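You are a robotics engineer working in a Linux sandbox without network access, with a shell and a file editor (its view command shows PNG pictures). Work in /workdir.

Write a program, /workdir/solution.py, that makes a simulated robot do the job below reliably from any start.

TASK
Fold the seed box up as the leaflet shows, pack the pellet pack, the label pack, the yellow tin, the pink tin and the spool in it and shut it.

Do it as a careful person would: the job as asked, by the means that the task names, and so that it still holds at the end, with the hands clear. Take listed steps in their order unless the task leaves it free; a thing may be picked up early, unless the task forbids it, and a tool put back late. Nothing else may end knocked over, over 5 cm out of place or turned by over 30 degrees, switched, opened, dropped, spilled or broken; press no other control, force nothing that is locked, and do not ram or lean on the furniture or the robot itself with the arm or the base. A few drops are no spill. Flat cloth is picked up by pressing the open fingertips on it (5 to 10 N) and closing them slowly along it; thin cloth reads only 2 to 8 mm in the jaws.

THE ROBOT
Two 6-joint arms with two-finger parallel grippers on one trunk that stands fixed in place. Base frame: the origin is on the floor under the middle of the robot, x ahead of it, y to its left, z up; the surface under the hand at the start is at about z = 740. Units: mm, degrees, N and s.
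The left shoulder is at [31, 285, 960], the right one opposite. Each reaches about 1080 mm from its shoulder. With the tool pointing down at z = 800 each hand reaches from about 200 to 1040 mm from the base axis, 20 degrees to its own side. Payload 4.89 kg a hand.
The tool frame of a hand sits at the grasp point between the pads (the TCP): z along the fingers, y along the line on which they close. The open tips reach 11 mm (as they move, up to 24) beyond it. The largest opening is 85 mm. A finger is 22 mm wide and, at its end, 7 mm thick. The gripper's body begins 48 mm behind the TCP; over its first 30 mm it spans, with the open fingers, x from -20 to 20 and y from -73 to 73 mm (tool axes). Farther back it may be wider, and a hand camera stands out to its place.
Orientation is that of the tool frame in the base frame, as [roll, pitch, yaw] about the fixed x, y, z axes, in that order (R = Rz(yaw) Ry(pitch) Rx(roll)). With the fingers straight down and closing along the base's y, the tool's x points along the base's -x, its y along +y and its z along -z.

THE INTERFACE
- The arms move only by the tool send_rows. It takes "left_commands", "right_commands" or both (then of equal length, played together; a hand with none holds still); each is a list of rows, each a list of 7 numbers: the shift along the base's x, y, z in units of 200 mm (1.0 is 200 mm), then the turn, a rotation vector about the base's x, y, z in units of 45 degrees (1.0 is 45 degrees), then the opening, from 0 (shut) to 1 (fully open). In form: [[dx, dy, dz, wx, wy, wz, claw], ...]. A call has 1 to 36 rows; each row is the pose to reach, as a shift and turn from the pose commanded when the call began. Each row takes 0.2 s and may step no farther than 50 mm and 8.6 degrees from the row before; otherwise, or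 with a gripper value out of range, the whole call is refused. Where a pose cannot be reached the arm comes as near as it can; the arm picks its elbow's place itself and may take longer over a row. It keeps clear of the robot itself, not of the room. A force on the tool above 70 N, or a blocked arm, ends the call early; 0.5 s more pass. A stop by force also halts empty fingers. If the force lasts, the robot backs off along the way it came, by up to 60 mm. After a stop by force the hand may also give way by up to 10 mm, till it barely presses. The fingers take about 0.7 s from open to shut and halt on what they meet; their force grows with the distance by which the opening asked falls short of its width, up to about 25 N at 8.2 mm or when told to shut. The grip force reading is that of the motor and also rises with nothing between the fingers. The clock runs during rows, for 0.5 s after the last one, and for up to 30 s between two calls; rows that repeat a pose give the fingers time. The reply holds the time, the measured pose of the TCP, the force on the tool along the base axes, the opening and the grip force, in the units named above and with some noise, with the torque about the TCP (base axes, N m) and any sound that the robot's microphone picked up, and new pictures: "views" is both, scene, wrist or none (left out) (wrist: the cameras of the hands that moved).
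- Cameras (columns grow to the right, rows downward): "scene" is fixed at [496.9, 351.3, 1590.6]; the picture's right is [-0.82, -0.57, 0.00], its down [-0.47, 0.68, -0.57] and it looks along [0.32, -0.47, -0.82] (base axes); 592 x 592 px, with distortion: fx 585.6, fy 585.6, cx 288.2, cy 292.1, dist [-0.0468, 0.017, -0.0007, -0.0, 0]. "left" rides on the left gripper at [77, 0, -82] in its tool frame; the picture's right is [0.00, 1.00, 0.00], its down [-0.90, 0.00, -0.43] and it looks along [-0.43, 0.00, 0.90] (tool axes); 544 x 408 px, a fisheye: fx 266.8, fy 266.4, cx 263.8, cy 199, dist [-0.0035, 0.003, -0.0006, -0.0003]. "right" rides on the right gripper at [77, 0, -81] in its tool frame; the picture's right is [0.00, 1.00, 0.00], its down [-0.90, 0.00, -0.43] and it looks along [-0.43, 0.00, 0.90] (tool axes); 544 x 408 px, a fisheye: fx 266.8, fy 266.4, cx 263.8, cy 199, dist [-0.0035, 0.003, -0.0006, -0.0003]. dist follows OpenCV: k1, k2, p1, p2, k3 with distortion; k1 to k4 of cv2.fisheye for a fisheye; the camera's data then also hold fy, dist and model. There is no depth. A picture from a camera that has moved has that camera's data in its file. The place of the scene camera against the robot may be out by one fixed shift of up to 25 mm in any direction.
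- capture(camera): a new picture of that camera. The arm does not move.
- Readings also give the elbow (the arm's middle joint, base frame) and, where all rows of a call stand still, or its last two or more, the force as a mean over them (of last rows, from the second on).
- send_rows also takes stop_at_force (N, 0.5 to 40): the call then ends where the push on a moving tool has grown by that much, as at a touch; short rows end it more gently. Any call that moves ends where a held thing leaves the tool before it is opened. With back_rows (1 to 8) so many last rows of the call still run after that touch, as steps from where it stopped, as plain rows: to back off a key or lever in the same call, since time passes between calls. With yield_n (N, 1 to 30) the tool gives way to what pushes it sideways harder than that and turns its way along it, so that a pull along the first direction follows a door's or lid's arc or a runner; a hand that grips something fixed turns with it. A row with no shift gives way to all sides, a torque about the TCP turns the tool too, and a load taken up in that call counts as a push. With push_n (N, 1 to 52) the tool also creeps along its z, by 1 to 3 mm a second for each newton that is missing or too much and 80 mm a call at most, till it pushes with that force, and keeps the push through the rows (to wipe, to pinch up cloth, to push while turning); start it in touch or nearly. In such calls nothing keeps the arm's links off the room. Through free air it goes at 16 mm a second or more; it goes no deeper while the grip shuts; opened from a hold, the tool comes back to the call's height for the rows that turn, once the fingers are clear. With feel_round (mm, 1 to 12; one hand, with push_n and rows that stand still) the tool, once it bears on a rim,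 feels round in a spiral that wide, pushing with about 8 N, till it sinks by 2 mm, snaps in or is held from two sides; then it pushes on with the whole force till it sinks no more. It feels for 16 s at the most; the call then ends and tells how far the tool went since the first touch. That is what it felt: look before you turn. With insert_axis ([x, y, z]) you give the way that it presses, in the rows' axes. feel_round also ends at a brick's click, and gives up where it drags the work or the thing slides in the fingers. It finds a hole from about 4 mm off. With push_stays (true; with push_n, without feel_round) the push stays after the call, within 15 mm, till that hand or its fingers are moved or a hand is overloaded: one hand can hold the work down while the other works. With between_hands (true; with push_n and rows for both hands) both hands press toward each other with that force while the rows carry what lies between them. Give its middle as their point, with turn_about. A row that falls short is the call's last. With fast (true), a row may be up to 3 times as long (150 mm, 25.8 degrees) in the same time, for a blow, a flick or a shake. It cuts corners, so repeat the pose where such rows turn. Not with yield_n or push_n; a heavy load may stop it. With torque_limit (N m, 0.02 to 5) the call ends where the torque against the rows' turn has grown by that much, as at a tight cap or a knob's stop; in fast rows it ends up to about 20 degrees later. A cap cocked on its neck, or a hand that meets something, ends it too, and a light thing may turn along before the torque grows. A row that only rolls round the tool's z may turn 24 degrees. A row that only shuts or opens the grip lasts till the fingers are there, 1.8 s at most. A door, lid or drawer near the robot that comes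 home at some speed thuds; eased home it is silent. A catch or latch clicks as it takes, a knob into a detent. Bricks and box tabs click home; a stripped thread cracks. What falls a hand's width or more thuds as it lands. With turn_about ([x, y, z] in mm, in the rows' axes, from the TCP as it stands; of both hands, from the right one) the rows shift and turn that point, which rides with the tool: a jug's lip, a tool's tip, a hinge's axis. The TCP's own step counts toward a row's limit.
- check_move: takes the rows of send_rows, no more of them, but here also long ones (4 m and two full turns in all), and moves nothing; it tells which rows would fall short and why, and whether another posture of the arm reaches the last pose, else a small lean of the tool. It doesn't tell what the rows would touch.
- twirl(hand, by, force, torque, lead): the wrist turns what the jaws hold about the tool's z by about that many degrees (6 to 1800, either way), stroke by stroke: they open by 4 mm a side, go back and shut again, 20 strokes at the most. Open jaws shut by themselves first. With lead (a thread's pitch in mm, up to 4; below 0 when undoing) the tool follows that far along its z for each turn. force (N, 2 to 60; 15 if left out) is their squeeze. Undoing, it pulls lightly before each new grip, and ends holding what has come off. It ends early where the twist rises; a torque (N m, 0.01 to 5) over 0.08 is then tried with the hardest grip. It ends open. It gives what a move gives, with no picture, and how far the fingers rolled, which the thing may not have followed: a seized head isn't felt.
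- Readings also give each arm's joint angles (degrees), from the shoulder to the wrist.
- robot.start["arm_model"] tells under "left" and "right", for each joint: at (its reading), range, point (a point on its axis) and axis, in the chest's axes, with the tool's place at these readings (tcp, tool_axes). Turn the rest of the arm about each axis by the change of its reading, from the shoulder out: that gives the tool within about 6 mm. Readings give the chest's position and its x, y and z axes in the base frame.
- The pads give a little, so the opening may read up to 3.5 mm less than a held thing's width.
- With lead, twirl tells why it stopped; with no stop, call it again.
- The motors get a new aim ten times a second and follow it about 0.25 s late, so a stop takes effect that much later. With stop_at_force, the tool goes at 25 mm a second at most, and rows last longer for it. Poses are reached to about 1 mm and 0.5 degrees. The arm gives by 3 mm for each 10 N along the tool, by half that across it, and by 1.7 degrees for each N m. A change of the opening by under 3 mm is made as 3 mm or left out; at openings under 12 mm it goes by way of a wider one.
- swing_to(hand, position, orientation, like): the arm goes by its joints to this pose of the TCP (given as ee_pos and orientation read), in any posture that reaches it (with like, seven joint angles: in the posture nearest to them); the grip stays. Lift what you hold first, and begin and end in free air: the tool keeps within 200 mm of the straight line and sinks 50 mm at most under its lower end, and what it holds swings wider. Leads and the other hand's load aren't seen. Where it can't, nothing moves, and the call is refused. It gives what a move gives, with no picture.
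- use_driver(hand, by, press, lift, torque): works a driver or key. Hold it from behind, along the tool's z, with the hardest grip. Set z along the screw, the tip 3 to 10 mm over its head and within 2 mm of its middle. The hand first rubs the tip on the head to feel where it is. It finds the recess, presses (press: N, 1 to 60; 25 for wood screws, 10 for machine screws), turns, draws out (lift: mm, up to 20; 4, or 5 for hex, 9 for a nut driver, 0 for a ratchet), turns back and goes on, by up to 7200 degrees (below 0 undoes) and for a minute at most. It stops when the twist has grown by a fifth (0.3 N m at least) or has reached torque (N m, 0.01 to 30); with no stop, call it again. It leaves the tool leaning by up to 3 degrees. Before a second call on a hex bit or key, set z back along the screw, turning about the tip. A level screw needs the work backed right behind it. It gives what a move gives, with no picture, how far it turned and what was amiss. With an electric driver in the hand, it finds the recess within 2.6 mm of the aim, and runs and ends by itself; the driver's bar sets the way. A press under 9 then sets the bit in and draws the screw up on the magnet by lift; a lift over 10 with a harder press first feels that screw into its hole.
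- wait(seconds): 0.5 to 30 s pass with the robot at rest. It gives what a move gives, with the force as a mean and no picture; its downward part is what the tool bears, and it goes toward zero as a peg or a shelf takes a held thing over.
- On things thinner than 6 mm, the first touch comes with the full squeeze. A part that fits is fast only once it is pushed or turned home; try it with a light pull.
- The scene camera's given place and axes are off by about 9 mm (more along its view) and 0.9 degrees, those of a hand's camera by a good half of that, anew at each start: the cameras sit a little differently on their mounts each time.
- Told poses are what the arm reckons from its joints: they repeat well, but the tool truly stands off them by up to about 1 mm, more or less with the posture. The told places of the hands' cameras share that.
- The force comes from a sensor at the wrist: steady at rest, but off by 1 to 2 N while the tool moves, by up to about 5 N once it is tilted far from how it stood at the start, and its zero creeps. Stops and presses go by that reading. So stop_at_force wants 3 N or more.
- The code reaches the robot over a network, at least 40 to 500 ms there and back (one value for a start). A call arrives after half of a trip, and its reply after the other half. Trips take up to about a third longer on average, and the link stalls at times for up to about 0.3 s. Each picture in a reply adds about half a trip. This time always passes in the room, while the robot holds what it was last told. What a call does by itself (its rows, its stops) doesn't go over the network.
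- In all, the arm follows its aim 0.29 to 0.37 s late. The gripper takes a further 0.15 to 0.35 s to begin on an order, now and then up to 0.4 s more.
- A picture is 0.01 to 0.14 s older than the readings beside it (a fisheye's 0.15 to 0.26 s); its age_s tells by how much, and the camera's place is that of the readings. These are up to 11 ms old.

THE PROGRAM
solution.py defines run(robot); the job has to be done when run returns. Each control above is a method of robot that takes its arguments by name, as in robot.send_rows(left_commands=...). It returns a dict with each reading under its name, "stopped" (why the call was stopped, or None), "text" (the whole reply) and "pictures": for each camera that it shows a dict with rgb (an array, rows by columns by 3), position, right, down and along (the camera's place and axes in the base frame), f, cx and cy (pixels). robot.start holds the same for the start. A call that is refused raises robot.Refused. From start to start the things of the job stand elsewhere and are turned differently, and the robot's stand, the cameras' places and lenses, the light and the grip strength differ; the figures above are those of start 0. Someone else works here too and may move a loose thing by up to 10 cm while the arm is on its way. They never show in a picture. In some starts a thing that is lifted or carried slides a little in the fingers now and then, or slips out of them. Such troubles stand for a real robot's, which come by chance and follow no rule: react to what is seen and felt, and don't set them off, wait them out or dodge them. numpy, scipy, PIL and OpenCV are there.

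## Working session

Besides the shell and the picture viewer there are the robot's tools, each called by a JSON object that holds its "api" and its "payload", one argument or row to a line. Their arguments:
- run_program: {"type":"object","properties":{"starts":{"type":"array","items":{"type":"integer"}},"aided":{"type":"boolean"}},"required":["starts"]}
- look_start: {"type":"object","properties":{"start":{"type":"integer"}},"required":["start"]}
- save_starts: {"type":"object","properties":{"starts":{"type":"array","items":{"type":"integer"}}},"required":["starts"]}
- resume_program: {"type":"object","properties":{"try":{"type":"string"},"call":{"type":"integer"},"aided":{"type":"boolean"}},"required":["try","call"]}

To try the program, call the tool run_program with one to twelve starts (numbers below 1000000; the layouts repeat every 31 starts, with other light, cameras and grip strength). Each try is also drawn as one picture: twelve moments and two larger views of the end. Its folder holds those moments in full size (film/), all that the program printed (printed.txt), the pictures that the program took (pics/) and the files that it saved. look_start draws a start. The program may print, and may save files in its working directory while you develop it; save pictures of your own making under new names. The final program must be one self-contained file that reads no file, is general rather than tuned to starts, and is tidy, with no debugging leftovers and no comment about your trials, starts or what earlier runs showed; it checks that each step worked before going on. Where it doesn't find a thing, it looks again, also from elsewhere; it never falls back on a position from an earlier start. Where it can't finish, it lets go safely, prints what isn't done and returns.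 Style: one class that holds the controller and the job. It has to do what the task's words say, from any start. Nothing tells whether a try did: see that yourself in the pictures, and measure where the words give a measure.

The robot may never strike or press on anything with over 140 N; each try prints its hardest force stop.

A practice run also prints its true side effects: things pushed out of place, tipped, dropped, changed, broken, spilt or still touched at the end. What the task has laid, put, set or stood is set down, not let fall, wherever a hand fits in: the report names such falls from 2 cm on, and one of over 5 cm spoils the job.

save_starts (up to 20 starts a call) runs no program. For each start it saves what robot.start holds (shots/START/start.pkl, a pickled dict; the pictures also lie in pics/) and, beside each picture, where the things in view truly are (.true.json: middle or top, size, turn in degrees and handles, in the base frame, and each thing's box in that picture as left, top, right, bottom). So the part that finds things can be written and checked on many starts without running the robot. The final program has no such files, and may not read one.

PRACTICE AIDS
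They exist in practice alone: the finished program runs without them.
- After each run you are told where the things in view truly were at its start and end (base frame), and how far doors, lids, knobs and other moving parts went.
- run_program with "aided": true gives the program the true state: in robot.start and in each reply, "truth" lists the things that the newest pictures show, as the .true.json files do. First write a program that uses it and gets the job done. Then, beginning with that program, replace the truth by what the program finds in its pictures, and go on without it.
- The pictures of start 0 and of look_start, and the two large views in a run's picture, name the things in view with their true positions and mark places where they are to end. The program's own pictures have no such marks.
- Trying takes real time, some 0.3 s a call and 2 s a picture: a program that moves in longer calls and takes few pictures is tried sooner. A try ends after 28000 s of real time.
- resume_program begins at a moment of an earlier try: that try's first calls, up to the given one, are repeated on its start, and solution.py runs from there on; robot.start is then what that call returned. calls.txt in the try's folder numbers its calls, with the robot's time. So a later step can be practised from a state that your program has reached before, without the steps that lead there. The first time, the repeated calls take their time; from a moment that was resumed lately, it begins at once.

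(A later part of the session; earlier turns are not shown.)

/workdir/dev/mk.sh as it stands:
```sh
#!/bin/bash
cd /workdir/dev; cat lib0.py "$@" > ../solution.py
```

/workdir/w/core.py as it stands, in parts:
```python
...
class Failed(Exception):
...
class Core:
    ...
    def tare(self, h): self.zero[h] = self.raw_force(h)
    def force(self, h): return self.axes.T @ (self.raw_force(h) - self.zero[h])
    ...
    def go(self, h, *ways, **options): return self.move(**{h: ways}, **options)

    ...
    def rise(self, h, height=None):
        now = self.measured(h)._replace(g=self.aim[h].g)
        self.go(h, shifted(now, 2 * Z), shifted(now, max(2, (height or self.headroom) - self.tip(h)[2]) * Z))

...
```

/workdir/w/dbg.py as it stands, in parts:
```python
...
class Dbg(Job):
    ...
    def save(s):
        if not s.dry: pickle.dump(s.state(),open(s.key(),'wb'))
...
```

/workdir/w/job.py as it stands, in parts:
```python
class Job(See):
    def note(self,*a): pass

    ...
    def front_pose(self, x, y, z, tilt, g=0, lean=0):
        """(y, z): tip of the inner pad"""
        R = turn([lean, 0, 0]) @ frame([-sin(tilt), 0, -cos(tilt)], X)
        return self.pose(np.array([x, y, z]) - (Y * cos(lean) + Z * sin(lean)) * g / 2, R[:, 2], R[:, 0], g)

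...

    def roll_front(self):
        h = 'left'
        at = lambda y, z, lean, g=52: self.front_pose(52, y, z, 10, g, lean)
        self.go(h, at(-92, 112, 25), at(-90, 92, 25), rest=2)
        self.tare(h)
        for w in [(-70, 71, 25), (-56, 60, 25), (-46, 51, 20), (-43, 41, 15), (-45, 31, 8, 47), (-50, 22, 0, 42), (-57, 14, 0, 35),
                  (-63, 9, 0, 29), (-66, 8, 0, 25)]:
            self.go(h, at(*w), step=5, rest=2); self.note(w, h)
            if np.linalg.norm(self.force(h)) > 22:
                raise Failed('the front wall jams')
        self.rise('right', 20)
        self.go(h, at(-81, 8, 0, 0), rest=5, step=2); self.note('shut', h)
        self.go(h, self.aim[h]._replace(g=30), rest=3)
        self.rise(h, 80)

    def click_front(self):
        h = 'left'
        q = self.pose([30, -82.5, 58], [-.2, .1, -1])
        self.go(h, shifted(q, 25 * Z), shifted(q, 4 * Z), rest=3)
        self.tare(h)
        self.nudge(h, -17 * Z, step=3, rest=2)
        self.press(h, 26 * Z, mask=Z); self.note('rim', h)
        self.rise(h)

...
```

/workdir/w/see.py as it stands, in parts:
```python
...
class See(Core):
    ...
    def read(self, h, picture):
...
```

```bash
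cd /workdir/w; cat dbg.py t.py t1.py t2.py mk.sh run_id.py; cat dry.py; ls /workdir /workdir/*/ | head -120
```

```text
np.set_printoptions(precision=1, suppress=True, linewidth=200)
import pickle,os,glob
class Dbg(Job):
    peek=None
    def __init__(s, robot):
        super().__init__(robot); s.n=0; s.truth={}; s.seen={}; s.see(s.reply); s.stage=None; s.tag=None
        s.dry=getattr(robot,'dry',None) is True
        if s.dry:
            if robot.state: s.__dict__.update({k:v for k,v in robot.state.items() if k not in('aim','dry')})
            return
        val=lambda f: np.array(list(map(float,os.path.basename(f)[:-4].split('_'))))
        if s.reply['time_s']>1:
            near=[f for f in glob.glob('/workdir/w/st/*.pkl') if (abs(val(f)-val(s.key()))<[.9,25,25]).all()]
            if not near: raise SystemExit('no state for '+s.key())
            d=pickle.load(open(max(near,key=os.path.getmtime),'rb')); s.aim={h:Pose(*q) for h,q in d.pop('aim').items()}
            s.__dict__.update(d); s.see(s.reply); print('state loaded')
        else:
            p=np.array(s.reply['left_ee_pos'])
            s.tag=min(range(31),key=lambda k:np.abs(p-pickle.load(open(f'/workdir/shots/{k}/start.pkl','rb'))['left_ee_pos']).sum())
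    def key(s): return '/workdir/w/st/%.1f_%.0f_%.0f.pkl'%(s.reply['time_s'],sum(s.reply['left_ee_pos'])*10,sum(s.reply['right_ee_pos'])*10)
    def state(s):
        d={k:v for k,v in s.__dict__.items() if k not in('robot','reply','aim','dry','peek')}; d['aim']={h:tuple(q) for h,q in s.aim.items()}; return d
    def save(s):
        if not s.dry: pickle.dump(s.state(),open(s.key(),'wb'))
    def move(s,**kw):
        if s.peek and not s.dry: kw['views']=s.peek
        try: return super().move(**kw)
        finally: s.save()
    def see(s,r):
        s.seen={x['name'].replace('seed box ',''):x for x in r.get('truth') or []}; s.truth.update(s.seen)
    def sent(s,rows):
        s.n+=1; s.see(s.reply)
        known=('stopped in','time_s','left_','right_','chest','left joints allow','right joints allow')
        extra=[l for l in s.reply['text'].split('\n') if not l.startswith(known)]
        if s.peek: s.angles()
        if extra or s.reply['stopped']: s.log(f'#{s.n} >>',' / '.join(extra)[:200], str(s.reply['stopped'] or '')[:70])
    def log(s,*a):
        if s.dry: return
        with open(f'/workdir/w/log/{RUN}_{s.tag}.txt','a') as f: print(*a,file=f)
    def look(s,h):
        r=s.robot.capture(camera=h); s.n+=1; s.see(r); s.reply={**s.reply,'time_s':r.get('time_s',s.reply['time_s'])}
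        pickle.dump(dict(h=h,picture=r['pictures'][h],seen=s.seen,state=s.state()),open(f'/workdir/w/log/{RUN}_{s.tag}_{s.n:03d}.pkl','wb'))
        s.angles(); return s.read(h,r['pictures'][h])
    def error(s):
        b=s.seen.get('seed box') or s.truth.get('seed box')
        if not b: return ''
        e=s.box_place()-[*b['centre'][:2],b['yaw']]; e[2]=wrap(e[2]); return e
    def note(s,tag,*a):
        if s.dry: return
        t=f'#{s.n} {tag} t={s.reply["time_s"]:.0f}'
        if tag=='calibrated': return s.log(t,'err',s.error(),'in %.2f'%np.mean(abs(a[0])<1),*s.mount.values())
        if tag=='fit':
            b=s.seen.get('seed box'); e=a[2][:3]-[*b['centre'][:2],b['yaw']] if b else np.zeros(3); e[2]=wrap(e[2])
            return s.log(t,'good',a[0],'stray',a[1],'err',e if b else '?',' '.join(f'{n[:2]}{n[-2:] if " " in n else ""}{h if len(h)<2 else ""}={v:.0f}' for (n,h),v in zip(a[3],a[2][3:])))
        if tag=='thing':
            b=s.seen.get(a[0]); e=np.array(a[2])-[*b['centre'][:2],b['yaw']] if b and a[2] else '?'
            if not isinstance(e,str): e[2]=wrap(2*e[2])/2*('pack' in a[0])
            return s.log(t,a[0],'%.2f'%a[1],np.array(a[2]),'err',e)
        if tag=='angle': return s.log(t,a[0],'%.1f'%a[1])
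        for h in a or HANDS:
            m=s.measured(h)
            t+=f' | {h[0].upper()} {s.tip(h)} e{s.axes.T@(m.p-s.aim[h].p)} F{s.force(h)} g{m.g:.1f}'
        s.log(t)
    def press(s,*a,**k):
        if not s.dry: return super().press(*a,**k)
    def angles(s):
        ab=lambda n: ''.join(w[0] for w in n.split()).upper() if ' ' in n else n
        b=s.seen.get('seed box')
        s.log(f'   look {s.n}',' '.join(f'{ab(n)}={x["now"]:.0f}' for n,x in sorted(s.seen.items()) if 'now' in x and abs(x['now'])>=.5),('box',b['centre'],b['yaw'],b['tilt']) if b else '')
    def roll_front(s):
        s.peek='wrist'
        try: return super().roll_front()
        finally: s.peek=None
    def steps(s,first=None,last=None):
        names=list(s.STEPS); names=names[names.index(first or names[0]):names.index(last or names[-1])+1]
        for n in names:
            s.save(); s.log(f'=== {n} after call {s.n} t={s.reply["time_s"]:.1f} edge={s.edge}')
            try:
                if getattr(s,n)() is False: raise Failed(n)
            except Failed as e:
                s.log('FAILED',n,e); print('FAILED',n,e); return
        s.save(); s.log(f'=== end after call {s.n} t={s.reply["time_s"]:.1f}')
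def run(robot):
    Dbg(robot).steps()
def run(robot):
    Dbg(robot).steps(None,'place_blank')
def run(robot):
    s=Dbg(robot); s.peek='wrist'; h='left'
    s.crease_front(); s.roll_front(); s.peek='wrist'; s.click_front()
#!/bin/bash
cd /workdir/w; n=$(ls ../runs | tail -1 | cut -c1-3); printf "RUN='%03d'\n" $((10#$n+1)) > run_id.py; cat core.py see.py job.py run_id.py dbg.py "$@" > ../solution.py; cat run_id.py
RUN='043'
"""Kinematic dry run: python dry.py [state-time]  (runs ../solution.py against a fake robot)"""
import sys,glob,pickle,os,numpy as np,traceback
sys.path.insert(0,'/workdir/dev')
from kin import arms
from scipy.spatial.transform import Rotation as Rot
def hand_spheres(g):
    S=[]
    for s in(-1,1):
        o=g/2; tipz=np.interp(g,[0,20,50,70,85],[24,24,21,16,11])
        for x in(-5,5):
            for z in(tipz-6,tipz-18,tipz-30): S.append((x,s*(o+4),z,6.5))
        k=np.interp(g,[0,85],[50,61])
        for t in(0,.33,.66,1): S.append((0,s*((o+13)*(1-t)+k*t),(tipz-46)*(1-t)+(-62)*t,15))
        S.append((0,s*25,-65,20))
    S+=[(0,0,-90,40),(0,0,-120,40),(0,0,-150,42),(0,0,-180,42),(0,0,-210,42),(0,0,-242,46),(0,0,-265,42)]
    for y in(-10,10): S+=[(82,y,-98,22),(55,y,-112,16),(-42,y,-100,18)]
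    return np.array(S,float)
def spheres(h,q,g):
    p,R,pts,axs=arms[h].fk(q); H=hand_spheres(g)
    out=[np.c_[p+H[:,:3]@R.T,H[:,3]]]
    def cap(a,b,r,e0=0,e1=0):
        d=(b-a)/np.linalg.norm(b-a); a=a-d*e0; b=b+d*e1
        n=int(np.linalg.norm(b-a)/30)+2
        out.append(np.c_[np.linspace(a,b,n),np.full(n,r)])
    w=p-242*R[:,2]
    cap(pts[4],w,44,20,0); cap(pts[3],pts[4],44,20,0); cap(pts[2],pts[3],48)
    return np.vstack(out),len(H)
class Fake:
    class Refused(Exception): pass
    def __init__(s,aim,truth,edge=591,verbose=True):
        s.p={h:np.array(aim[h][0]) for h in aim}; s.R={h:np.array(aim[h][1]) for h in aim}; s.g={h:aim[h][2] for h in aim}
        s.q={}
        for h in aim:
            a=arms[h]; p0,R0,*_=a.fk(a.at); q=a.at
            best=None
            for d in(0,120,-120):
                q0=a.at.copy(); q0[5]=np.clip(q0[5]+d,-170,170)
                q,e=a.ik(s.p[h],s.R[h],q0,200)
                if best is None or e<best[1]-.1: best=(q,e)
            s.q[h]=best[0]
        s.truth=truth; s.t=0; s.n=0; s.edge=edge; s.start=s.reply(); s.issues=[]; s.verbose=verbose; s.dry=True
    def reply(s):
        r={'time_s':s.t,'stopped':None,'text':'time_s','truth':s.truth,'pictures':{}}
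        for h in s.p:
            r[h+'_ee_pos']=list(s.p[h]); r[h+'_orientation']=list(Rot.from_matrix(s.R[h]).as_euler('xyz',degrees=True))
            r[h+'_gripper_width']=s.g[h]; r[h+'_ft_force']=[0,0,0]; r[h+'_moment']=[0,0,0]; r[h+'_finger_force']=0
        return r
    def where(s):
        f=sys._getframe(); out=[]
        while f:
            c=f.f_code
            if c.co_filename=='sol' and c.co_name not in('move','go','nudge','steps'):
                a=[f.f_locals.get(v) for v in c.co_varnames[1:c.co_argcount]]
                a=[getattr(v,'name',v) for v in a]
                out.append(f'{c.co_name}('+','.join(str(v)[:9] for v in a if isinstance(v,(int,str)))+f'):{f.f_lineno}')
            f=f.f_back
        return ' < '.join(out)
    def send_rows(s,left_commands=None,right_commands=None,**kw):
        s.n+=1; cmd={h:c for h,c in(('left',left_commands),('right',right_commands)) if c}
        p0,R0=dict(s.p),dict(s.R); gap=(999,); low=(999,); miss=(0,)
        for i in range(len(next(iter(cmd.values())))):
            for h,c in cmd.items():
                r=np.array(c[i]); p=p0[h]+200*r[:3]; R=Rot.from_rotvec(45*r[3:6],degrees=True).as_matrix()@R0[h]
                if np.linalg.norm(p-s.p[h])>50 or Rot.from_matrix(R@s.R[h].T).magnitude()>np.radians(8.6) or not 0<=r[6]<=1: print('REFUSED',s.where())
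                s.p[h],s.R[h],s.g[h]=p,R,85*r[6]
                s.q[h],e=arms[h].ik(p,R,s.q[h],30); miss=max(miss,(round(float(e),1),h,i,tuple(s.q[h].round().tolist())))
                w=p-242*R[:,2]-[60,420 if h=='left' else -420,0]
                if np.hypot(*w[:2])>878: miss=max(miss,(round(np.hypot(*w[:2])),h,i,'far'))
            (A,n),(B,_)=[spheres(h,s.q[h],s.g[h]) for h in('left','right')]
            D=np.linalg.norm(A[:,None,:3]-B[None,:,:3],axis=2)-A[:,3:]-B[:,3]
            a,b=np.unravel_index(D.argmin(),D.shape); gap=min(gap,(round(D.min()),i,int(a),int(b)))
            for h,S in(('L',A),('R',B)):
                body=np.ones(len(S),bool); body[[0,1,2,3,4,5,11,12,13,14,15,16]]=False
                dz=np.hypot(np.maximum(s.edge-S[:,0],0),np.maximum(S[:,2]-740,0))-S[:,3]
                dz[~body]=999; low=min(low,(round(dz.min()),h,i,int(dz.argmin())))
            s.t+=.2
        s.t+=.8
        msg=(f' GAP{gap}' if gap[0]<int(os.environ.get('G',-5)) else '')+(f' LOW{low}' if low[0]<5 else '')+(f' MISS{miss}' if miss[0]>1 else '')
        if msg:
            s.issues.append(msg+' '+s.where())
            if s.verbose: print('!!',s.issues[-1])
        return s.reply()
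    def capture(s,camera): r=s.reply(); r['pictures']={camera:None}; return r
    def wait(s,seconds): s.t+=seconds; return s.reply()
def load():
    ns={'__name__':'sol'}; exec(compile(open('/workdir/solution.py').read(),'sol','exec'),ns); return ns
def layout(k):
    import json
    T={}
    for c in('scene','left','right'):
        for t in json.load(open(f'/workdir/shots/{k}/pics/000_{c}.true.json'))['things']: T[t['name']]=t
    return T
def simulate(k,first=None,last=None):
    ns=load(); T=layout(k); st=pickle.load(open(f'/workdir/shots/{k}/start.pkl','rb')); edge=640 if k in(6,22,24,30) else 590
    r=Fake({h:(st[h+'_ee_pos'],Rot.from_euler('xyz',st[h+'_orientation'],degrees=True).as_matrix(),85) for h in('left','right')},[],edge,False); r.state=None
    place=lambda n: np.array([*T[n]['centre'][:2],T[n]['yaw']],float)
    class Sim(ns['Dbg']):
        def look(s,h): return None
        def find_box(s,sights): s.set_box(place('seed box')); return True
        def calibrate(s,sights): return True
        def find_edge(s,sights): G=ns['GRID']; s.edge=edge; s.bare=np.float32((G[...,0]>edge)&(G[...,1]<400)&(G[...,0]<edge+400))
        def find_thing(s,n,sights): s.places.setdefault(n,place(n)); return True
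        def fit_box(s,*a): return True
        def fold_angle(s,sight,n,halves): s.folds[n]=np.where(halves,90.,s.folds[n]); return 95
        def click_front(s): super().click_front(); s.clicks=2
        def drag(s,way): r.notes.append(f'{np.round(way).astype(int)}'); super().drag(way)
        def set_aside(s,n): super().set_aside(n); r.notes.append(f'ASIDE {n[:3]} {s.places[n][:2]}')
        def draw_near(s,n,l): r.notes.append(f'draw {n[:3]} {l:.0f} r{s.lane(n,l)[1]:.0f}'); super().draw_near(n,l)
        def stow(s,n): r.notes.append(n[:3]); return super().stow(n)
        def measured(s,h):
            q=super().measured(h)
            return q._replace(g=q.g+5) if getattr(s,'stage',0)=='fetch' else q
        def fetch(s,n): s.stage='fetch'; r.notes.append(f'r{s.grasp(n)[1]:.0f}'); super().fetch(n); s.stage=None
    r.notes=[]; Sim(r).steps(first,last)
    return f'{k}: {r.n} calls {r.t:.0f}s '+' '.join(r.notes)+''.join('\n    !!'+i[:150] for i in r.issues[:int(os.environ.get("N",12))])
if __name__=='__main__':
    if sys.argv[1]=='L':
        from multiprocessing import Pool
        ks=list(map(int,sys.argv[2:])) or range(31)
        for o in Pool().imap(simulate,ks): print(o,flush=True)
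    else:
        ns=load(); t=float(sys.argv[1])
        f=max([f for f in glob.glob('/workdir/w/st/*.pkl') if abs(float(os.path.basename(f).split('_')[0])-t)<.35],key=os.path.getmtime)
        d=pickle.load(open(f,'rb')); r=Fake(d['aim'],[]); r.state=d
        ns['run'](r); print('dry done',r.n,'calls',round(r.t),'s')
/workdir:
dev
leaf.png
m0.png
m1.png
pics
runs
shots
solution.py
start0
v.png
w

/workdir/dev/:
cam.py
col.py
e1.py
e2.py
e3.py
e4.py
e5.py
kin.py
lay.py
lg.sh
lib0.py
mk.sh
o1.py
ops.py
reach.py
v1.py
v2.py

/workdir/pics/:

/workdir/runs/:
003_start0
004_start0
005_start9
006_start9
007_start9
008_start9
009_start9
010_start9
011_start9
012_start0
013_start0
014_start9
015_start9
016_start9
017_start9
018_start9
019_start9
020_start9
021_start9
022_start9
023_start9
024_start9
025_start9
026_start9
027_start9
028_start9
029_start9
030_start9
031_start9
032_start9
033_start9
034_start9
035_start9
036_start9
037_start24
037_start25
037_start9
038_start9
039_start9
040_start24
040_start9
041_start24
041_start9
042_start9
043_start9

/workdir/shots/:
0
1
10
11
12
13
14
15
16
17
18
19
2
20
21
22
23
24
25
26
27
28
29
3
30
4
5
6
7
8
9

/workdir/start0/:
pics

/workdir/w/:
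core.py
core_old.py
```

```bash
cd /workdir/w; cat log/043_9.txt; ls ../runs/043_start9 ../runs/043_start9/pics | head -80; tail -30 ../runs/043_start9/calls.txt
```

```text
   look 123 FW=48 IW=1 LBE=90 LS=88 RBE=91 RFE=91 RS=88 WT=1 ('box', [665.0, -231.0, 741.0], 179.0, 0)
   look 124 FW=91 IW=12 LBE=90 LS=89 RBE=91 RFE=92 RS=89 WT=86 ('box', [665.0, -231.0, 741.0], 179.0, 0)
#124 over t=335 | L [ 40.2 -44.1  51. ] e[ 0.2 -0.   3. ] F[ 0.3 -1.3  4.4] g0.0
   look 125 FW=90 IW=53 LBE=90 LS=90 RBE=91 RFE=90 RS=90 WT=98 ('box', [665.0, -231.0, 741.0], 179.0, 0)
#125 down t=339 | L [ 40.3 -51.   15.1] e[0.2 1.9 3.1] F[-0.4  3.7  3.8] g0.0
   look 126 FW=79 IW=35 LBE=90 LS=89 RBE=91 RFE=89 RS=89 WT=77 ('box', [665.0, -231.0, 741.0], 179.0, 0)
#126 up t=341 | L [ 40.5 -44.   49. ] e[ 0.5 -0.   1. ] F[ 0.  -0.1  0.7] g0.0
   look 127 FW=89 IW=56 LBE=90 LS=90 RBE=91 RFE=90 RS=90 WT=97 ('box', [665.0, -231.0, 741.0], 179.0, 0)
#127 down t=345 | L [ 40.4 -52.   14.1] e[0.3 1.  2.1] F[0.8 3.2 2.6] g0.0
   look 128 FW=78 IW=38 LBE=90 LS=89 RBE=91 RFE=89 RS=89 WT=75 ('box', [665.0, -231.0, 741.0], 179.0, 0)
#128 up t=348 | L [ 40.7 -44.2  49.2] e[ 0.6 -0.2  1.3] F[0.7 0.3 0.9] g0.0
   look 129 FW=89 IW=59 LBE=90 LS=90 RBE=91 RFE=90 RS=90 WT=95 ('box', [665.0, -231.0, 741.0], 179.0, 0)
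#129 down t=352 | L [ 40.2 -52.3  13. ] e[0.1 0.7 1. ] F[1.  3.1 2.2] g0.0
   look 130 FW=77 IW=40 LBE=90 LS=89 RBE=91 RFE=89 RS=89 WT=74 ('box', [665.0, -231.0, 741.0], 179.0, 0)
#130 up t=354 | L [ 41.2 -44.   49.1] e[ 1.1 -0.   1.2] F[ 0.6 -0.2  0.8] g0.0
   look 131 FW=52 IW=32 LBE=90 LS=88 RBE=91 RFE=88 RS=88 WT=55 ('box', [665.0, -231.0, 741.0], 179.0, 0)
   look 132 FW=52 IW=32 LBE=90 LS=88 RBE=91 RFE=88 RS=88 WT=55 ('box', [665.0, -231.0, 741.0], 179.0, 0)
   look 133 FW=50 IW=32 LBE=90 LS=88 RBE=91 RFE=88 RS=88 WT=57 ('box', [665.0, -231.0, 741.0], 179.0, 0)
#133 (-70, 71, 25) t=362 | L [ 52.9 -94.2  61.8] e[ 0.9 -0.6  1.7] F[-0.1 -1.4  1.4] g52.3
   look 134 FW=77 IW=28 LBE=90 LS=88 RBE=91 RFE=91 RS=88 WT=69 ('box', [665.0, -231.0, 741.0], 179.0, 0)
#134 (-56, 60, 25) t=364 | L [ 52.7 -80.3  52.3] e[ 0.6 -0.4  2.7] F[-2.2 -2.2  5. ] g55.2
   look 135 FW=90 IW=31 LBE=90 LS=88 RBE=91 RFE=91 RS=88 WT=67 ('box', [665.0, -231.0, 741.0], 179.0, 0)
#135 (-46, 51, 20) t=367 | L [ 52.1 -70.9  45.6] e[-0.1 -0.3  3. ] F[-1.3 -1.6  4. ] g54.7
   look 136 FW=91 IW=38 LBE=90 LS=88 RBE=91 RFE=92 RS=88 WT=73 ('box', [665.0, -231.0, 741.0], 179.0, 0)
#136 (-43, 41, 15) t=368 | L [ 52.4 -69.5  39.4] e[ 0.4 -1.2  4.4] F[-1.4 -4.7  6.6] g55.7
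   look 137 FW=90 IW=44 LBE=90 LS=89 RBE=91 RFE=92 RS=89 WT=83 ('box', [665.0, -232.0, 741.0], 179.0, 0)
#137 (-45, 31, 8, 47) t=371 | L [ 51.9 -67.9  32. ] e[-0.2  0.4  3.7] F[-0.9 -2.4  6.8] g51.1
   look 138 FW=88 IW=46 LBE=90 LS=90 RBE=91 RFE=90 RS=90 WT=94 ('box', [665.0, -232.0, 741.0], 179.0, 0)
#138 (-50, 22, 0, 42) t=373 | L [ 52.3 -70.5  26.7] e[0.3 0.5 4.3] F[-0.3 -0.4  7. ] g44.9
   look 139 FW=89 IW=56 LBE=90 LS=90 RBE=91 RFE=90 RS=90 WT=96 ('box', [665.0, -232.0, 741.0], 179.0, 0)
#139 (-57, 14, 0, 35) t=375 | L [ 52.  -72.3  20.4] e[0.  2.1 5.9] F[-1.7  4.1  9.4] g39.1
   look 140 FW=89 IW=63 LBE=90 LS=90 RBE=91 RFE=90 RS=90 WT=96 ('box', [665.0, -232.0, 741.0], 179.0, 0)
#140 (-63, 9, 0, 29) t=378 | L [ 51.9 -74.2  16.6] e[-0.1  2.9  7. ] F[-2.   6.6 11.1] g35.5
   look 141 FW=89 IW=63 LBE=90 LS=90 RBE=91 RFE=90 RS=90 WT=96 ('box', [665.0, -232.0, 741.0], 179.0, 0)
#141 (-66, 8, 0, 25) t=379 | L [ 51.9 -74.2  16.6] e[-0.2  3.9  7.8] F[-3.   8.4 11.1] g35.5
   look 142 FW=88 IW=55 LBE=90 LFE=90 LS=90 RBE=91 RS=90 WT=95 ('box', [664.0, -223.0, 741.0], 178.0, 0)
#142 >>  stopped in row 2 (right hand): the held thing left the tool; the comma
#142 stop t=381 | L [ 52.4 -75.4  17.1] e[0. 0. 0.] F[0.3 1.4 2.4] g35.3 | R [-9.9 30.3 20.1] e[0. 0. 0.] F[ 0.2  0.3 -0.8] g49.2
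   look 143 BW=-1 FW=88 IW=54 LBE=90 LFE=90 LS=90 RBE=91 RS=90 WT=96 ('box', [664.0, -222.0, 742.0], 178.0, 1)
   look 144 BW=-2 FW=89 IW=55 LBE=90 LFE=90 LS=90 RBE=91 RS=90 WT=96 ('box', [665.0, -221.0, 745.0], 178.0, 2)
#144 shut t=384 | L [ 51.7 -78.9  16.9] e[-0.4  2.1  7.7] F[ 2.9  5.3 15.1] g35.3
   look 145 FW=88 IW=50 LBE=90 LFE=90 LS=90 RBE=90 RS=90 WT=95 ('box', [665.0, -217.0, 742.0], 178.0, 0)
   look 146 FW=52 IW=35 LBE=90 LS=88 RBE=90 RFE=89 RS=88 WT=56 ('box', [665.0, -209.0, 742.0], 177.0, 0)
#146 >>  stopped in row 3 (left hand): the held thing left the tool; the comman
#146 stop t=392 | L [ 51.1 -79.   72.3] e[0. 0. 0.] F[ 0.5 -0.2 -0.3] g35.3 | R [-10.8  30.5  19.6] e[0. 0. 0.] F[ 0.1  0.3 -0.8] g49.2
   look 147 FW=50 IW=35 LBE=90 LS=88 RBE=90 RFE=89 RS=88 WT=56 ('box', [665.0, -209.0, 742.0], 177.0, 0)
   look 148 FW=49 IW=35 LBE=90 LS=88 RBE=90 RFE=89 RS=88 WT=56 ('box', [665.0, -209.0, 742.0], 177.0, 0)
   look 149 FW=49 IW=35 LBE=90 LS=88 RBE=90 RFE=89 RS=88 WT=56 ('box', [665.0, -209.0, 742.0], 177.0, 0)
   look 150 FW=41 IW=40 LBE=90 LS=88 RBE=90 RFE=89 RS=88 WT=67 ('box', [665.0, -209.0, 742.0], 177.0, 0)
   look 151 FW=35 IW=46 LBE=90 LS=88 RBE=90 RFE=89 RS=88 WT=76 ('box', [665.0, -209.0, 742.0], 177.0, 0)
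   look 152 FW=34 IW=48 LBE=90 LS=90 RBE=90 RFE=92 RS=90 WT=78 ('box', [665.0, -209.0, 742.0], 177.0, 0)
   look 153 FW=34 IW=48 LBE=90 LS=90 RBE=90 RFE=95 RS=90 WT=78 ('box', [665.0, -209.0, 741.0], 177.0, 0)
#153 rim t=406 | L [ 30.1 -82.   19. ] e[ 0.1  0.8 13.3] F[ 3.9 -1.8 24.4] g0.0
   look 154 FW=41 IW=35 LBE=90 LS=88 RBE=90 RFE=91 RS=88 WT=56 ('box', [665.0, -209.0, 742.0], 177.0, 0)
../runs/043_start9:
calls.txt
film
film.png
pics
printed.txt
solution.py

../runs/043_start9/pics:
158_left.json
158_left.png
159_left.json
159_left.png
160_left.json
160_left.png
161_left.json
161_left.png
162_left.json
162_left.png
164_left.json
164_left.png
165_left.json
165_left.png
166_left.json
166_left.png
167_left.json
167_left.png
168_left.json
168_left.png
169_left.json
169_left.png
170_left.json
170_left.png
172_left.json
172_left.png
173_left.json
173_left.png
174_left.json
174_left.png
175_left.json
175_left.png
176_left.json
176_left.png
177_left.json
177_left.png
178_left.json
178_left.png
179_right.json
179_right.png
180_left.json
180_left.png
180_right.json
180_right.png
181_left.json
181_left.png
183_left.json
183_left.png
184_left.json
184_left.png
185_left.json
185_left.png
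185_right.json
185_right.png
186_left.json
186_left.png
187_left.json
187_left.png
188_left.json
188_left.png
189_left.json
189_left.png
190_left.json
190_left.png
191_left.json
191_left.png
193_left.json
193_left.png
125 339.1 s send_rows
126 341.4 s send_rows
127 345.4 s send_rows
128 347.6 s send_rows
129 351.5 s send_rows
130 353.8 s send_rows
131 356.7 s send_rows
132 359.0 s send_rows
133 361.5 s send_rows
134 364.2 s send_rows
135 366.8 s send_rows
136 368.4 s send_rows
137 370.7 s send_rows
138 372.9 s send_rows
139 375.3 s send_rows
140 377.6 s send_rows
141 379.1 s send_rows
142 380.8 s send_rows
143 381.9 s send_rows
144 384.3 s send_rows
145 391.2 s send_rows
146 392.4 s send_rows
147 393.6 s send_rows
148 395.6 s send_rows
149 398.1 s send_rows
150 400.1 s send_rows
151 402.0 s send_rows
152 404.0 s send_rows
153 405.5 s send_rows
154 407.2 s send_rows
```

```bash
cd /workdir/w; ls log | grep -v pkl; cat log/032* 2>/dev/null | tail -60; cat ../runs/032_start9/printed.txt | tail -60
```

```text
037_24.txt
037_25.txt
037_9.txt
038_9.txt
039_9.txt
040_24.txt
040_9.txt
041_24.txt
041_9.txt
042_9.txt
043_9.txt
state loaded
     FW=48 IW=0 LBE=90 LFE=88 LS=85 RBE=91 RFE=86 RS=86 ('box', [669.0, -282.0, 741.0], 177.0, 0)
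     FW=90 IW=8 LBE=90 LS=85 RBE=91 RFE=90 RS=85 WT=9 ('box', [669.0, -282.0, 741.0], 177.0, 0)
#90 (-81, 91, 25) t=252 | L [  51.8 -104.6   80.5] e[-0.2 -0.1  0.5] F[ 0.5 -2.6  0.1] g51.6 | R [-10.3  29.8   7.7] e[-2.9  2.8  8.6] F[-1.6  3.9 21. ] g52.1
     FW=91 IW=13 LBE=90 LS=85 RBE=91 RFE=93 RS=85 WT=18 ('box', [669.0, -282.0, 741.0], 177.0, 0)
#91 (-68, 84, 25) t=254 | L [ 51.6 -92.2  76.4] e[-0.3 -0.7  3.2] F[-0.5 -2.7  5.1] g52.8 | R [-10.3  29.8   7.7] e[-2.9  2.8  8.6] F[-1.6  4.  20.9] g52.1
     FW=91 IW=13 LBE=90 LS=85 RBE=91 RFE=93 RS=85 WT=42 ('box', [669.0, -282.0, 741.0], 177.0, 0)
#92 (-55, 73, 25) t=256 | L [ 51.4 -78.7  65.3] e[-0.5 -0.2  3.1] F[ 0.3 -2.4  4.6] g52.8 | R [-10.3  29.8   7.7] e[-2.9  2.8  8.6] F[-1.7  3.9 21. ] g52.1
     FW=91 IW=13 LBE=90 LS=85 RBE=91 RFE=96 RS=85 WT=59 ('box', [669.0, -282.0, 741.0], 177.0, 0)
#93 (-47, 63, 22) t=258 | L [ 51.3 -70.6  57.2] e[-0.7  0.6  3.6] F[-0.4 -2.1  4.3] g53.3 | R [-10.3  29.8   7.7] e[-2.9  2.8  8.6] F[-1.6  3.9 21. ] g52.1
     FW=91 IW=13 LBE=90 LS=87 RBE=91 RFE=98 RS=87 WT=75 ('box', [669.0, -282.0, 741.0], 177.0, 0)
#94 (-43, 52, 17) t=260 | L [ 51.2 -67.6  48.8] e[-0.7  0.3  4.1] F[-1.9 -1.6  5. ] g53.5 | R [-10.3  29.8   7.7] e[-2.9  2.8  8.6] F[-1.5  4.  21.1] g52.1
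     FW=91 IW=14 LBE=90 LS=90 RBE=91 RFE=98 RS=90 WT=87 ('box', [669.0, -282.0, 741.0], 177.0, 0)
#95 (-43, 42, 12) t=261 | L [ 51.  -67.2  41.7] e[-1.   1.1  4.7] F[-1.  -0.   7.1] g54.0 | R [-10.3  29.8   7.7] e[-2.9  2.8  8.6] F[-1.6  3.8 21. ] g52.1
     FW=91 IW=19 LBE=90 LS=91 RBE=91 RFE=94 RS=91 WT=99 ('box', [669.0, -282.0, 741.0], 177.0, 0)
#96 (-46, 31, 6) t=263 | L [ 51.2 -70.4  34. ] e[-0.8  1.3  5.2] F[0.1 1.5 7.1] g54.5 | R [-10.2  29.8   7.7] e[-2.8  2.8  8.6] F[-1.6  3.7 21. ] g52.1
     FW=91 IW=38 LBE=90 LS=91 RBE=91 RFE=92 RS=91 WT=99 ('box', [669.0, -282.0, 741.0], 177.0, 0)
#97 (-51, 22, 0) t=265 | L [ 50.9 -75.1  27.4] e[-1.1  1.6  4.9] F[-1.   2.5  7.1] g54.5 | R [-10.2  29.7   7.7] e[-2.8  2.7  8.6] F[-1.4  3.7 21.1] g52.1
     FW=90 IW=52 LBE=90 LS=91 RBE=91 RFE=91 RS=91 WT=97 ('box', [669.0, -282.0, 741.0], 177.0, 0)
#98 (-58, 14, 0) t=267 | L [ 52.3 -82.4  15.9] e[0.3 1.4 1.8] F[0.7 1.9 4.1] g52.3 | R [-10.2  29.7   7.7] e[-2.8  2.7  8.6] F[-1.3  3.6 21.2] g52.1
     FW=90 IW=58 LBE=90 LS=91 RBE=91 RFE=90 RS=91 WT=98 ('box', [669.0, -282.0, 741.0], 177.0, 0)
#99 (-64, 10, 0) t=268 | L [ 52.2 -87.6  12.4] e[0.3 2.2 2.3] F[0.4 2.3 3.9] g52.3 | R [-10.2  29.6   7.7] e[-2.8  2.6  8.6] F[-1.3  3.5 21.2] g52.1
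#100 >>  stopped in row 5 (left hand): the held thing left the tool; 
     FW=89 IW=64 LBE=90 LS=90 RBE=90 RFE=90 RS=91 WT=96 ('box', [669.0, -279.0, 742.0], 177.0, 0)
#100 stop t=271 | L [ 51.8 -78.2   7.9] e[0. 0. 0.] F[ 0.8 -0.2  2.9] g26.4 | R [-10.2  28.7   8.2] e[-2.8  1.9  9.5] F[-0.2  2.7 20.8] g49.7
#101 >>  stopped in row 1 (left hand): the held thing left the tool; 
     FW=89 IW=66 LBE=90 LS=90 RBE=90 RFE=90 RS=90 WT=93 ('box', [668.0, -279.0, 742.0], 176.0, 0)
#101 stop t=273 | L [ 52.1 -77.4   7.9] e[0. 0. 0.] F[ 1.7 -1.3  0.7] g27.6 | R [-10.4  28.9   8.7] e[-3.1  2.2 10. ] F[-0.5  0.4  1.9] g49.7
     FW=89 IW=66 LBE=90 LS=90 RBE=90 RFE=90 RS=90 WT=94 ('box', [668.0, -280.0, 742.0], 176.0, 0)
#102 (-65, 8, 0, 26) t=274 | L [ 52.2 -77.6   8. ] e[ 0.2  0.4 -0.1] F[ 1.4 -1.5  0.5] g26.4 | R [-10.5  29.    9.1] e[-3.2  2.3 10.5] F[-0.6  0.7  2.3] g49.2
     FW=90 IW=108 LBE=90 LS=89 RBE=90 RFE=90 RS=89 WT=72 ('box', [669.0, -286.0, 742.0], 177.0, 0)
#104 shut t=278 | L [ 51.7 -79.9   8.5] e[-0.2  0.1  0.5] F[ 0.4 -0.7  1.6] g9.1 | R [-13.7  31.3  29.5] e[-2.9  2.4  9.5] F[ 0.6  0.2 -0.2] g49.2
time_s: 277.8
left_ee_pos: [617.3, -199.3, 772.2]
left_orientation: [179.9, 10.1, 177.1]
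left_ft_force: [0.7, 0.0, -0.1]
left_mean force: [0.73, 0.17, 1.05]
left_moment: [-0.04, 0.14, -0.03]
left_gripper_width: 9.1
left_finger_force: 24.1
left_joint angles: [40.6, 56.7, 0.0, 63.5, 128.0, 96.2, 37.3]
left_elbow: [325.0, 183.9, 1192.8]
right_ee_pos: [680.3, -324.6, 787.8]
right_orientation: [177.8, -30.1, 90.2]
right_ft_force: [-0.4, -1.1, -0.8]
right_mean force: [-0.54, -1.1, -0.91]
right_moment: [0.15, -0.06, -0.05]
right_gripper_width: 49.2
right_finger_force: 0.1
right_joint angles: [-15.1, 35.2, 0.0, 104.7, 133.6, 60.4, 73.7]
right_elbow: [297.9, -477.0, 1307.1]
left joints allow a turn about the tool's z of: [210.0, -130.0]
chest position: [0.3, 0.1, 960.1]
chest axes: [[1.0, 0.0, 0.0], [0.0, 1.0, 0.0], [0.0, 0.0, 1.0]]
     FW=90 IW=108 LBE=90 LS=89 RBE=90 RFE=90 RS=89 WT=72 ('box', [669.0, -286.0, 742.0], 177.0, 0)
     FW=90 IW=100 LBE=90 LS=89 RBE=90 RFE=90 RS=89 WT=79 ('box', [669.0, -285.0, 742.0], 177.0, 0)
     FW=90 IW=100 LBE=90 LS=89 RBE=90 RFE=90 RS=89 WT=79 ('box', [669.0, -285.0, 742.0], 177.0, 0)
```

```bash
cd /workdir; python -c "
from PIL import Image
import glob
fs=['170_left','172_left','173_left','174_left','175_left','176_left','177_left','178_left','179_right']
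ims=[Image.open(f'runs/043_start9/pics/{f}.png') for f in fs]
W=Image.new('RGB',(544*3,408*3))
for i,m in enumerate(ims): W.paste(m,((i%3)*544,(i//3)*408))
W.save('v.png')
"
```

```text
(no output)
```

View /workdir/v.png

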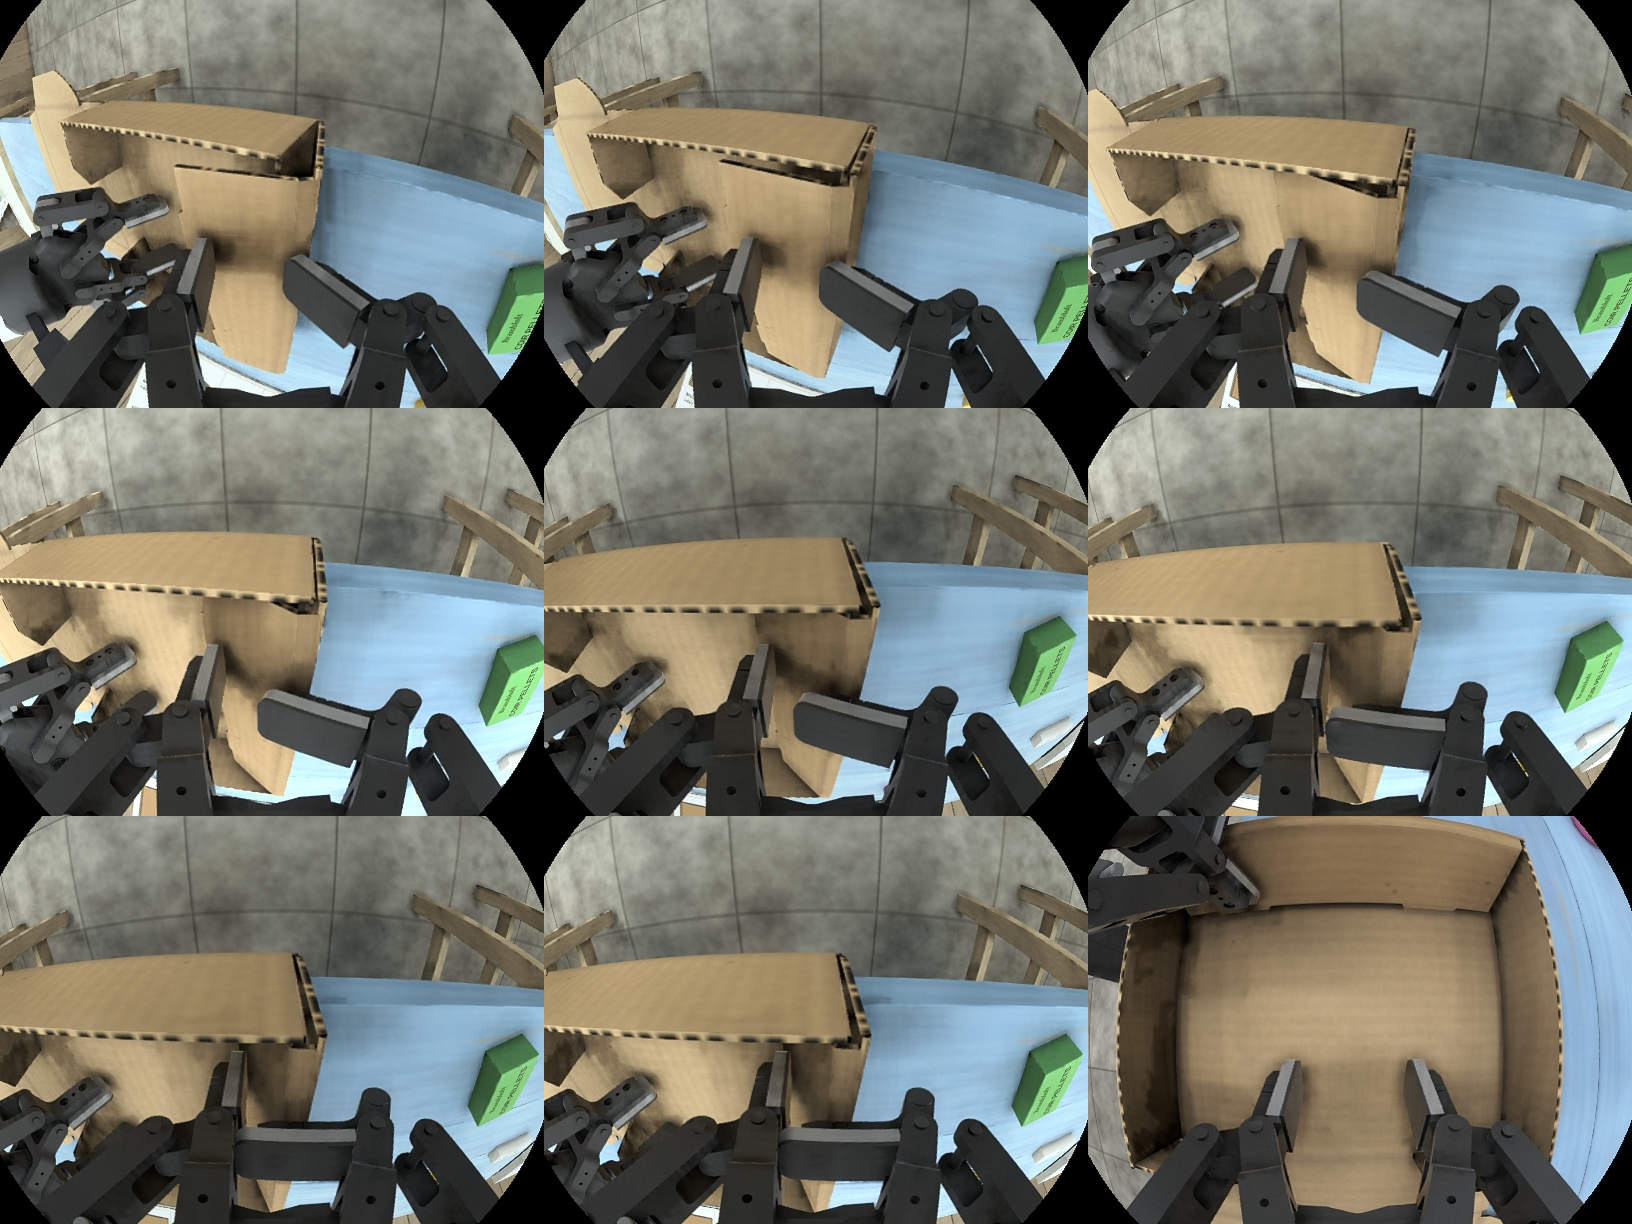

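View /workdir/leaf.png

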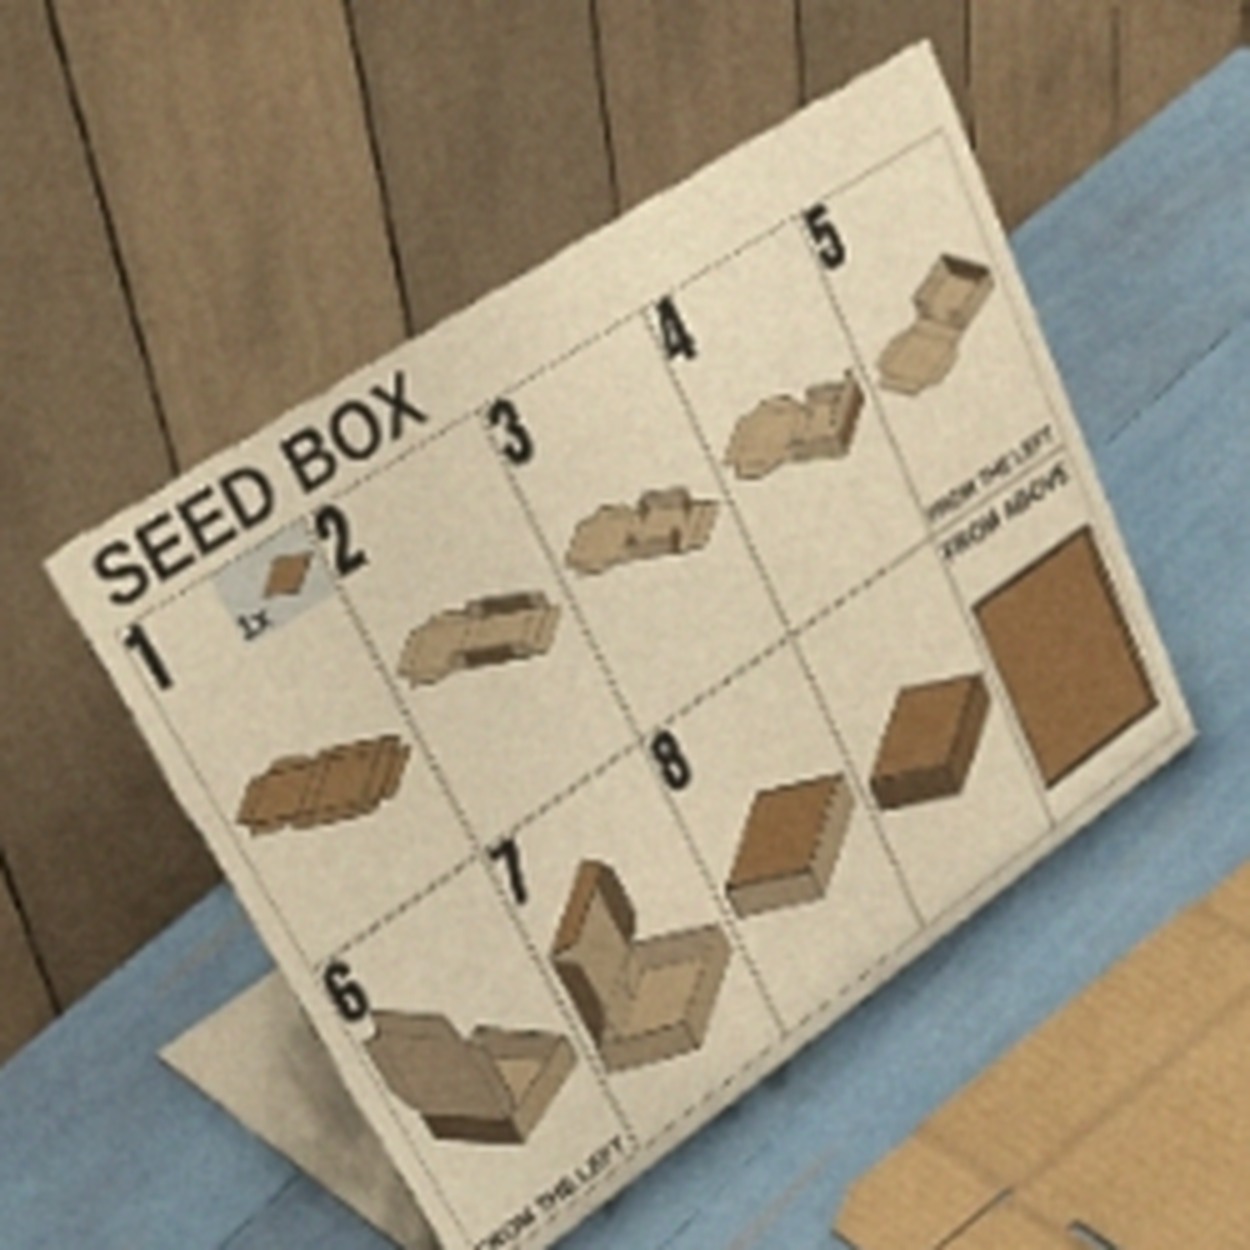

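```bash
cd /workdir/w; python - <<'E'
import re
s=open('job.py').read()
a=s.index("    def roll_front(self):"); b=s.index("    def click_front(self):")
s=s[:a]+'''    def roll_front(self):
        h = 'left'
        at = lambda y, z, lean, g=58: self.front_pose(52, y, z, 10, g, lean)
        self.go(h, at(-110, 115, 45), at(-105, 80, 45), rest=2)
        self.tare(h)
        for w in [(-72, 79, 45), (-50, 79, 45), (-37, 63, 25), (-36.5, 53, 25), (-37.5, 42, 20), (-41.5, 31, 14), (-48, 21, 7, 50), (-57, 13, 0, 40),
                  (-63, 9, 0, 32), (-66, 8, 0, 25)]:
            self.go(h, at(*w), step=5, rest=2); self.note(w, h)
            if np.linalg.norm(self.force(h)) > 22:
                raise Failed('the front wall jams')
        for w in [(-70, 9, 0, 18), (-74, 10, 0, 12), (-83, 11, 0, 0)]:
            self.go(h, at(*w), step=5, rest=3); self.note(w)
        self.go(h, self.aim[h]._replace(g=30), rest=3)
        self.rise(h, 80)

'''+s[b:]
open('job.py','w').write(s)
E
./mk.sh t2.py; OMP_NUM_THREADS=1 python dry.py 326.5
```

```text
RUN='044'
dry done 28 calls 63 s
```

{"api": "resume_program", "payload": {
  "try": "041_start9",
  "call": 122,
  "aided": true
}}

```text
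start 9: the program ran to its end; ended at 397 s after 29 calls; force stops 0; side effects: seed box is still touched; picture: runs/044_start9/film.png
truly, at the start (base frame, mm): seed box middle [752.0, -245.0, 741.0], turned 173.0 degrees; pellet pack middle [655.0, 28.0, 752.0], turned -159.0 degrees; seed box inside top [752.0, -247.0, 743.0], turned 173.0 degrees; label pack middle [860.0, 242.0, 750.0], turned 96.0 degrees; yellow tin middle [898.0, 75.0, 751.0], turned -42.0 degrees; pink tin middle [952.0, -24.0, 751.0], turned 1.0 degrees; spool middle [638.0, 169.0, 753.0], turned 156.0 degrees; seed box right back ear middle [612.0, -340.0, 741.0], turned to 0.0 degrees (shut 90.0, open 0.0); seed box right side middle [626.0, -229.0, 741.0], turned to 0.0 degrees (shut 90.0, open 0.0); seed box right lid wing middle [608.0, -451.0, 741.0], turned to 0.0 degrees (shut 90.0, open 0.0); seed box back wall middle [738.0, -356.0, 741.0], turned to -0.0 degrees (shut 90.0, open 0.0); seed box right front ear middle [640.0, -117.0, 741.0], turned to -0.0 degrees (shut 90.0, open 0.0); seed box lid middle [724.0, -462.0, 741.0], turned to 0.0 degrees (shut 90.0, open 0.0); seed box front wall middle [766.0, -134.0, 741.0], turned to -0.0 degrees (shut 90.0, open 0.0); seed box lid flap middle [712.0, -564.0, 741.0], turned to 0.0 degrees (shut 90.0, open 0.0); seed box wall top middle [770.0, -105.0, 741.0], turned to -0.0 degrees (shut 90.0, open 0.0)
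truly, at the end (base frame, mm): seed box middle [666.0, -231.0, 741.0], turned 179.0 degrees; pellet pack middle [655.0, 28.0, 752.0], turned -159.0 degrees; seed box inside top [666.0, -233.0, 743.0], turned 179.0 degrees; label pack middle [860.0, 242.0, 750.0], turned 96.0 degrees; yellow tin middle [898.0, 75.0, 751.0], turned -42.0 degrees; pink tin middle [952.0, -24.0, 751.0], turned 1.0 degrees; spool middle [638.0, 169.0, 753.0], turned 156.0 degrees; seed box back wall middle [663.0, -344.0, 742.0], turned to 0.1 degrees (shut 90.0, open 0.0); seed box left back ear middle [737.0, -316.0, 767.0], turned to 89.6 degrees (shut 90.0, open 0.0); seed box right back ear middle [591.0, -313.0, 768.0], turned to 90.6 degrees (shut 90.0, open 0.0); seed box left side middle [768.0, -233.0, 767.0], turned to 89.0 degrees (shut 90.0, open 0.0); seed box wall top middle [667.0, -148.0, 793.0], turned to 83.5 degrees (shut 90.0, open 0.0); seed box right side middle [564.0, -229.0, 767.0], turned to 88.9 degrees (shut 90.0, open 0.0); seed box inner wall middle [667.0, -152.0, 768.0], turned to 95.7 degrees (shut 90.0, open 0.0); seed box front wall middle [667.0, -145.0, 767.0], turned to 89.5 degrees (shut 90.0, open 0.0); seed box right front ear middle [595.0, -147.0, 768.0], turned to 89.6 degrees (shut 90.0, open 0.0)
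truly, parts that move: seed box right back ear turns from 90 (shut) to 0 (open) degrees: 0 at the start, 0 to 90.7 on the way, 90.6 at the end; seed box right side turns from 90 (shut) to 0 (open) degrees: 0 at the start, 0 to 90.2 on the way, 88.9 at the end; seed box right lid wing turns from 90 (shut) to 0 (open) degrees: 0 at the start, 0 to 0 on the way, 0 at the end; seed box back wall turns from 90 (shut) to 0 (open) degrees: -0 at the start, -0 to 0.2 on the way, 0.1 at the end; seed box right front ear turns from 90 (shut) to 0 (open) degrees: -0 at the start, -0 to 92 on the way, 89.6 at the end; seed box lid turns from 90 (shut) to 0 (open) degrees: 0 at the start, 0 to 0 on the way, 0 at the end; seed box front wall turns from 90 (shut) to 0 (open) degrees: -0 at the start, -0 to 90.6 on the way, 89.5 at the end; seed box lid flap turns from 90 (shut) to 0 (open) degrees: 0 at the start, 0 to 0 on the way, 0 at the end
state loaded
```

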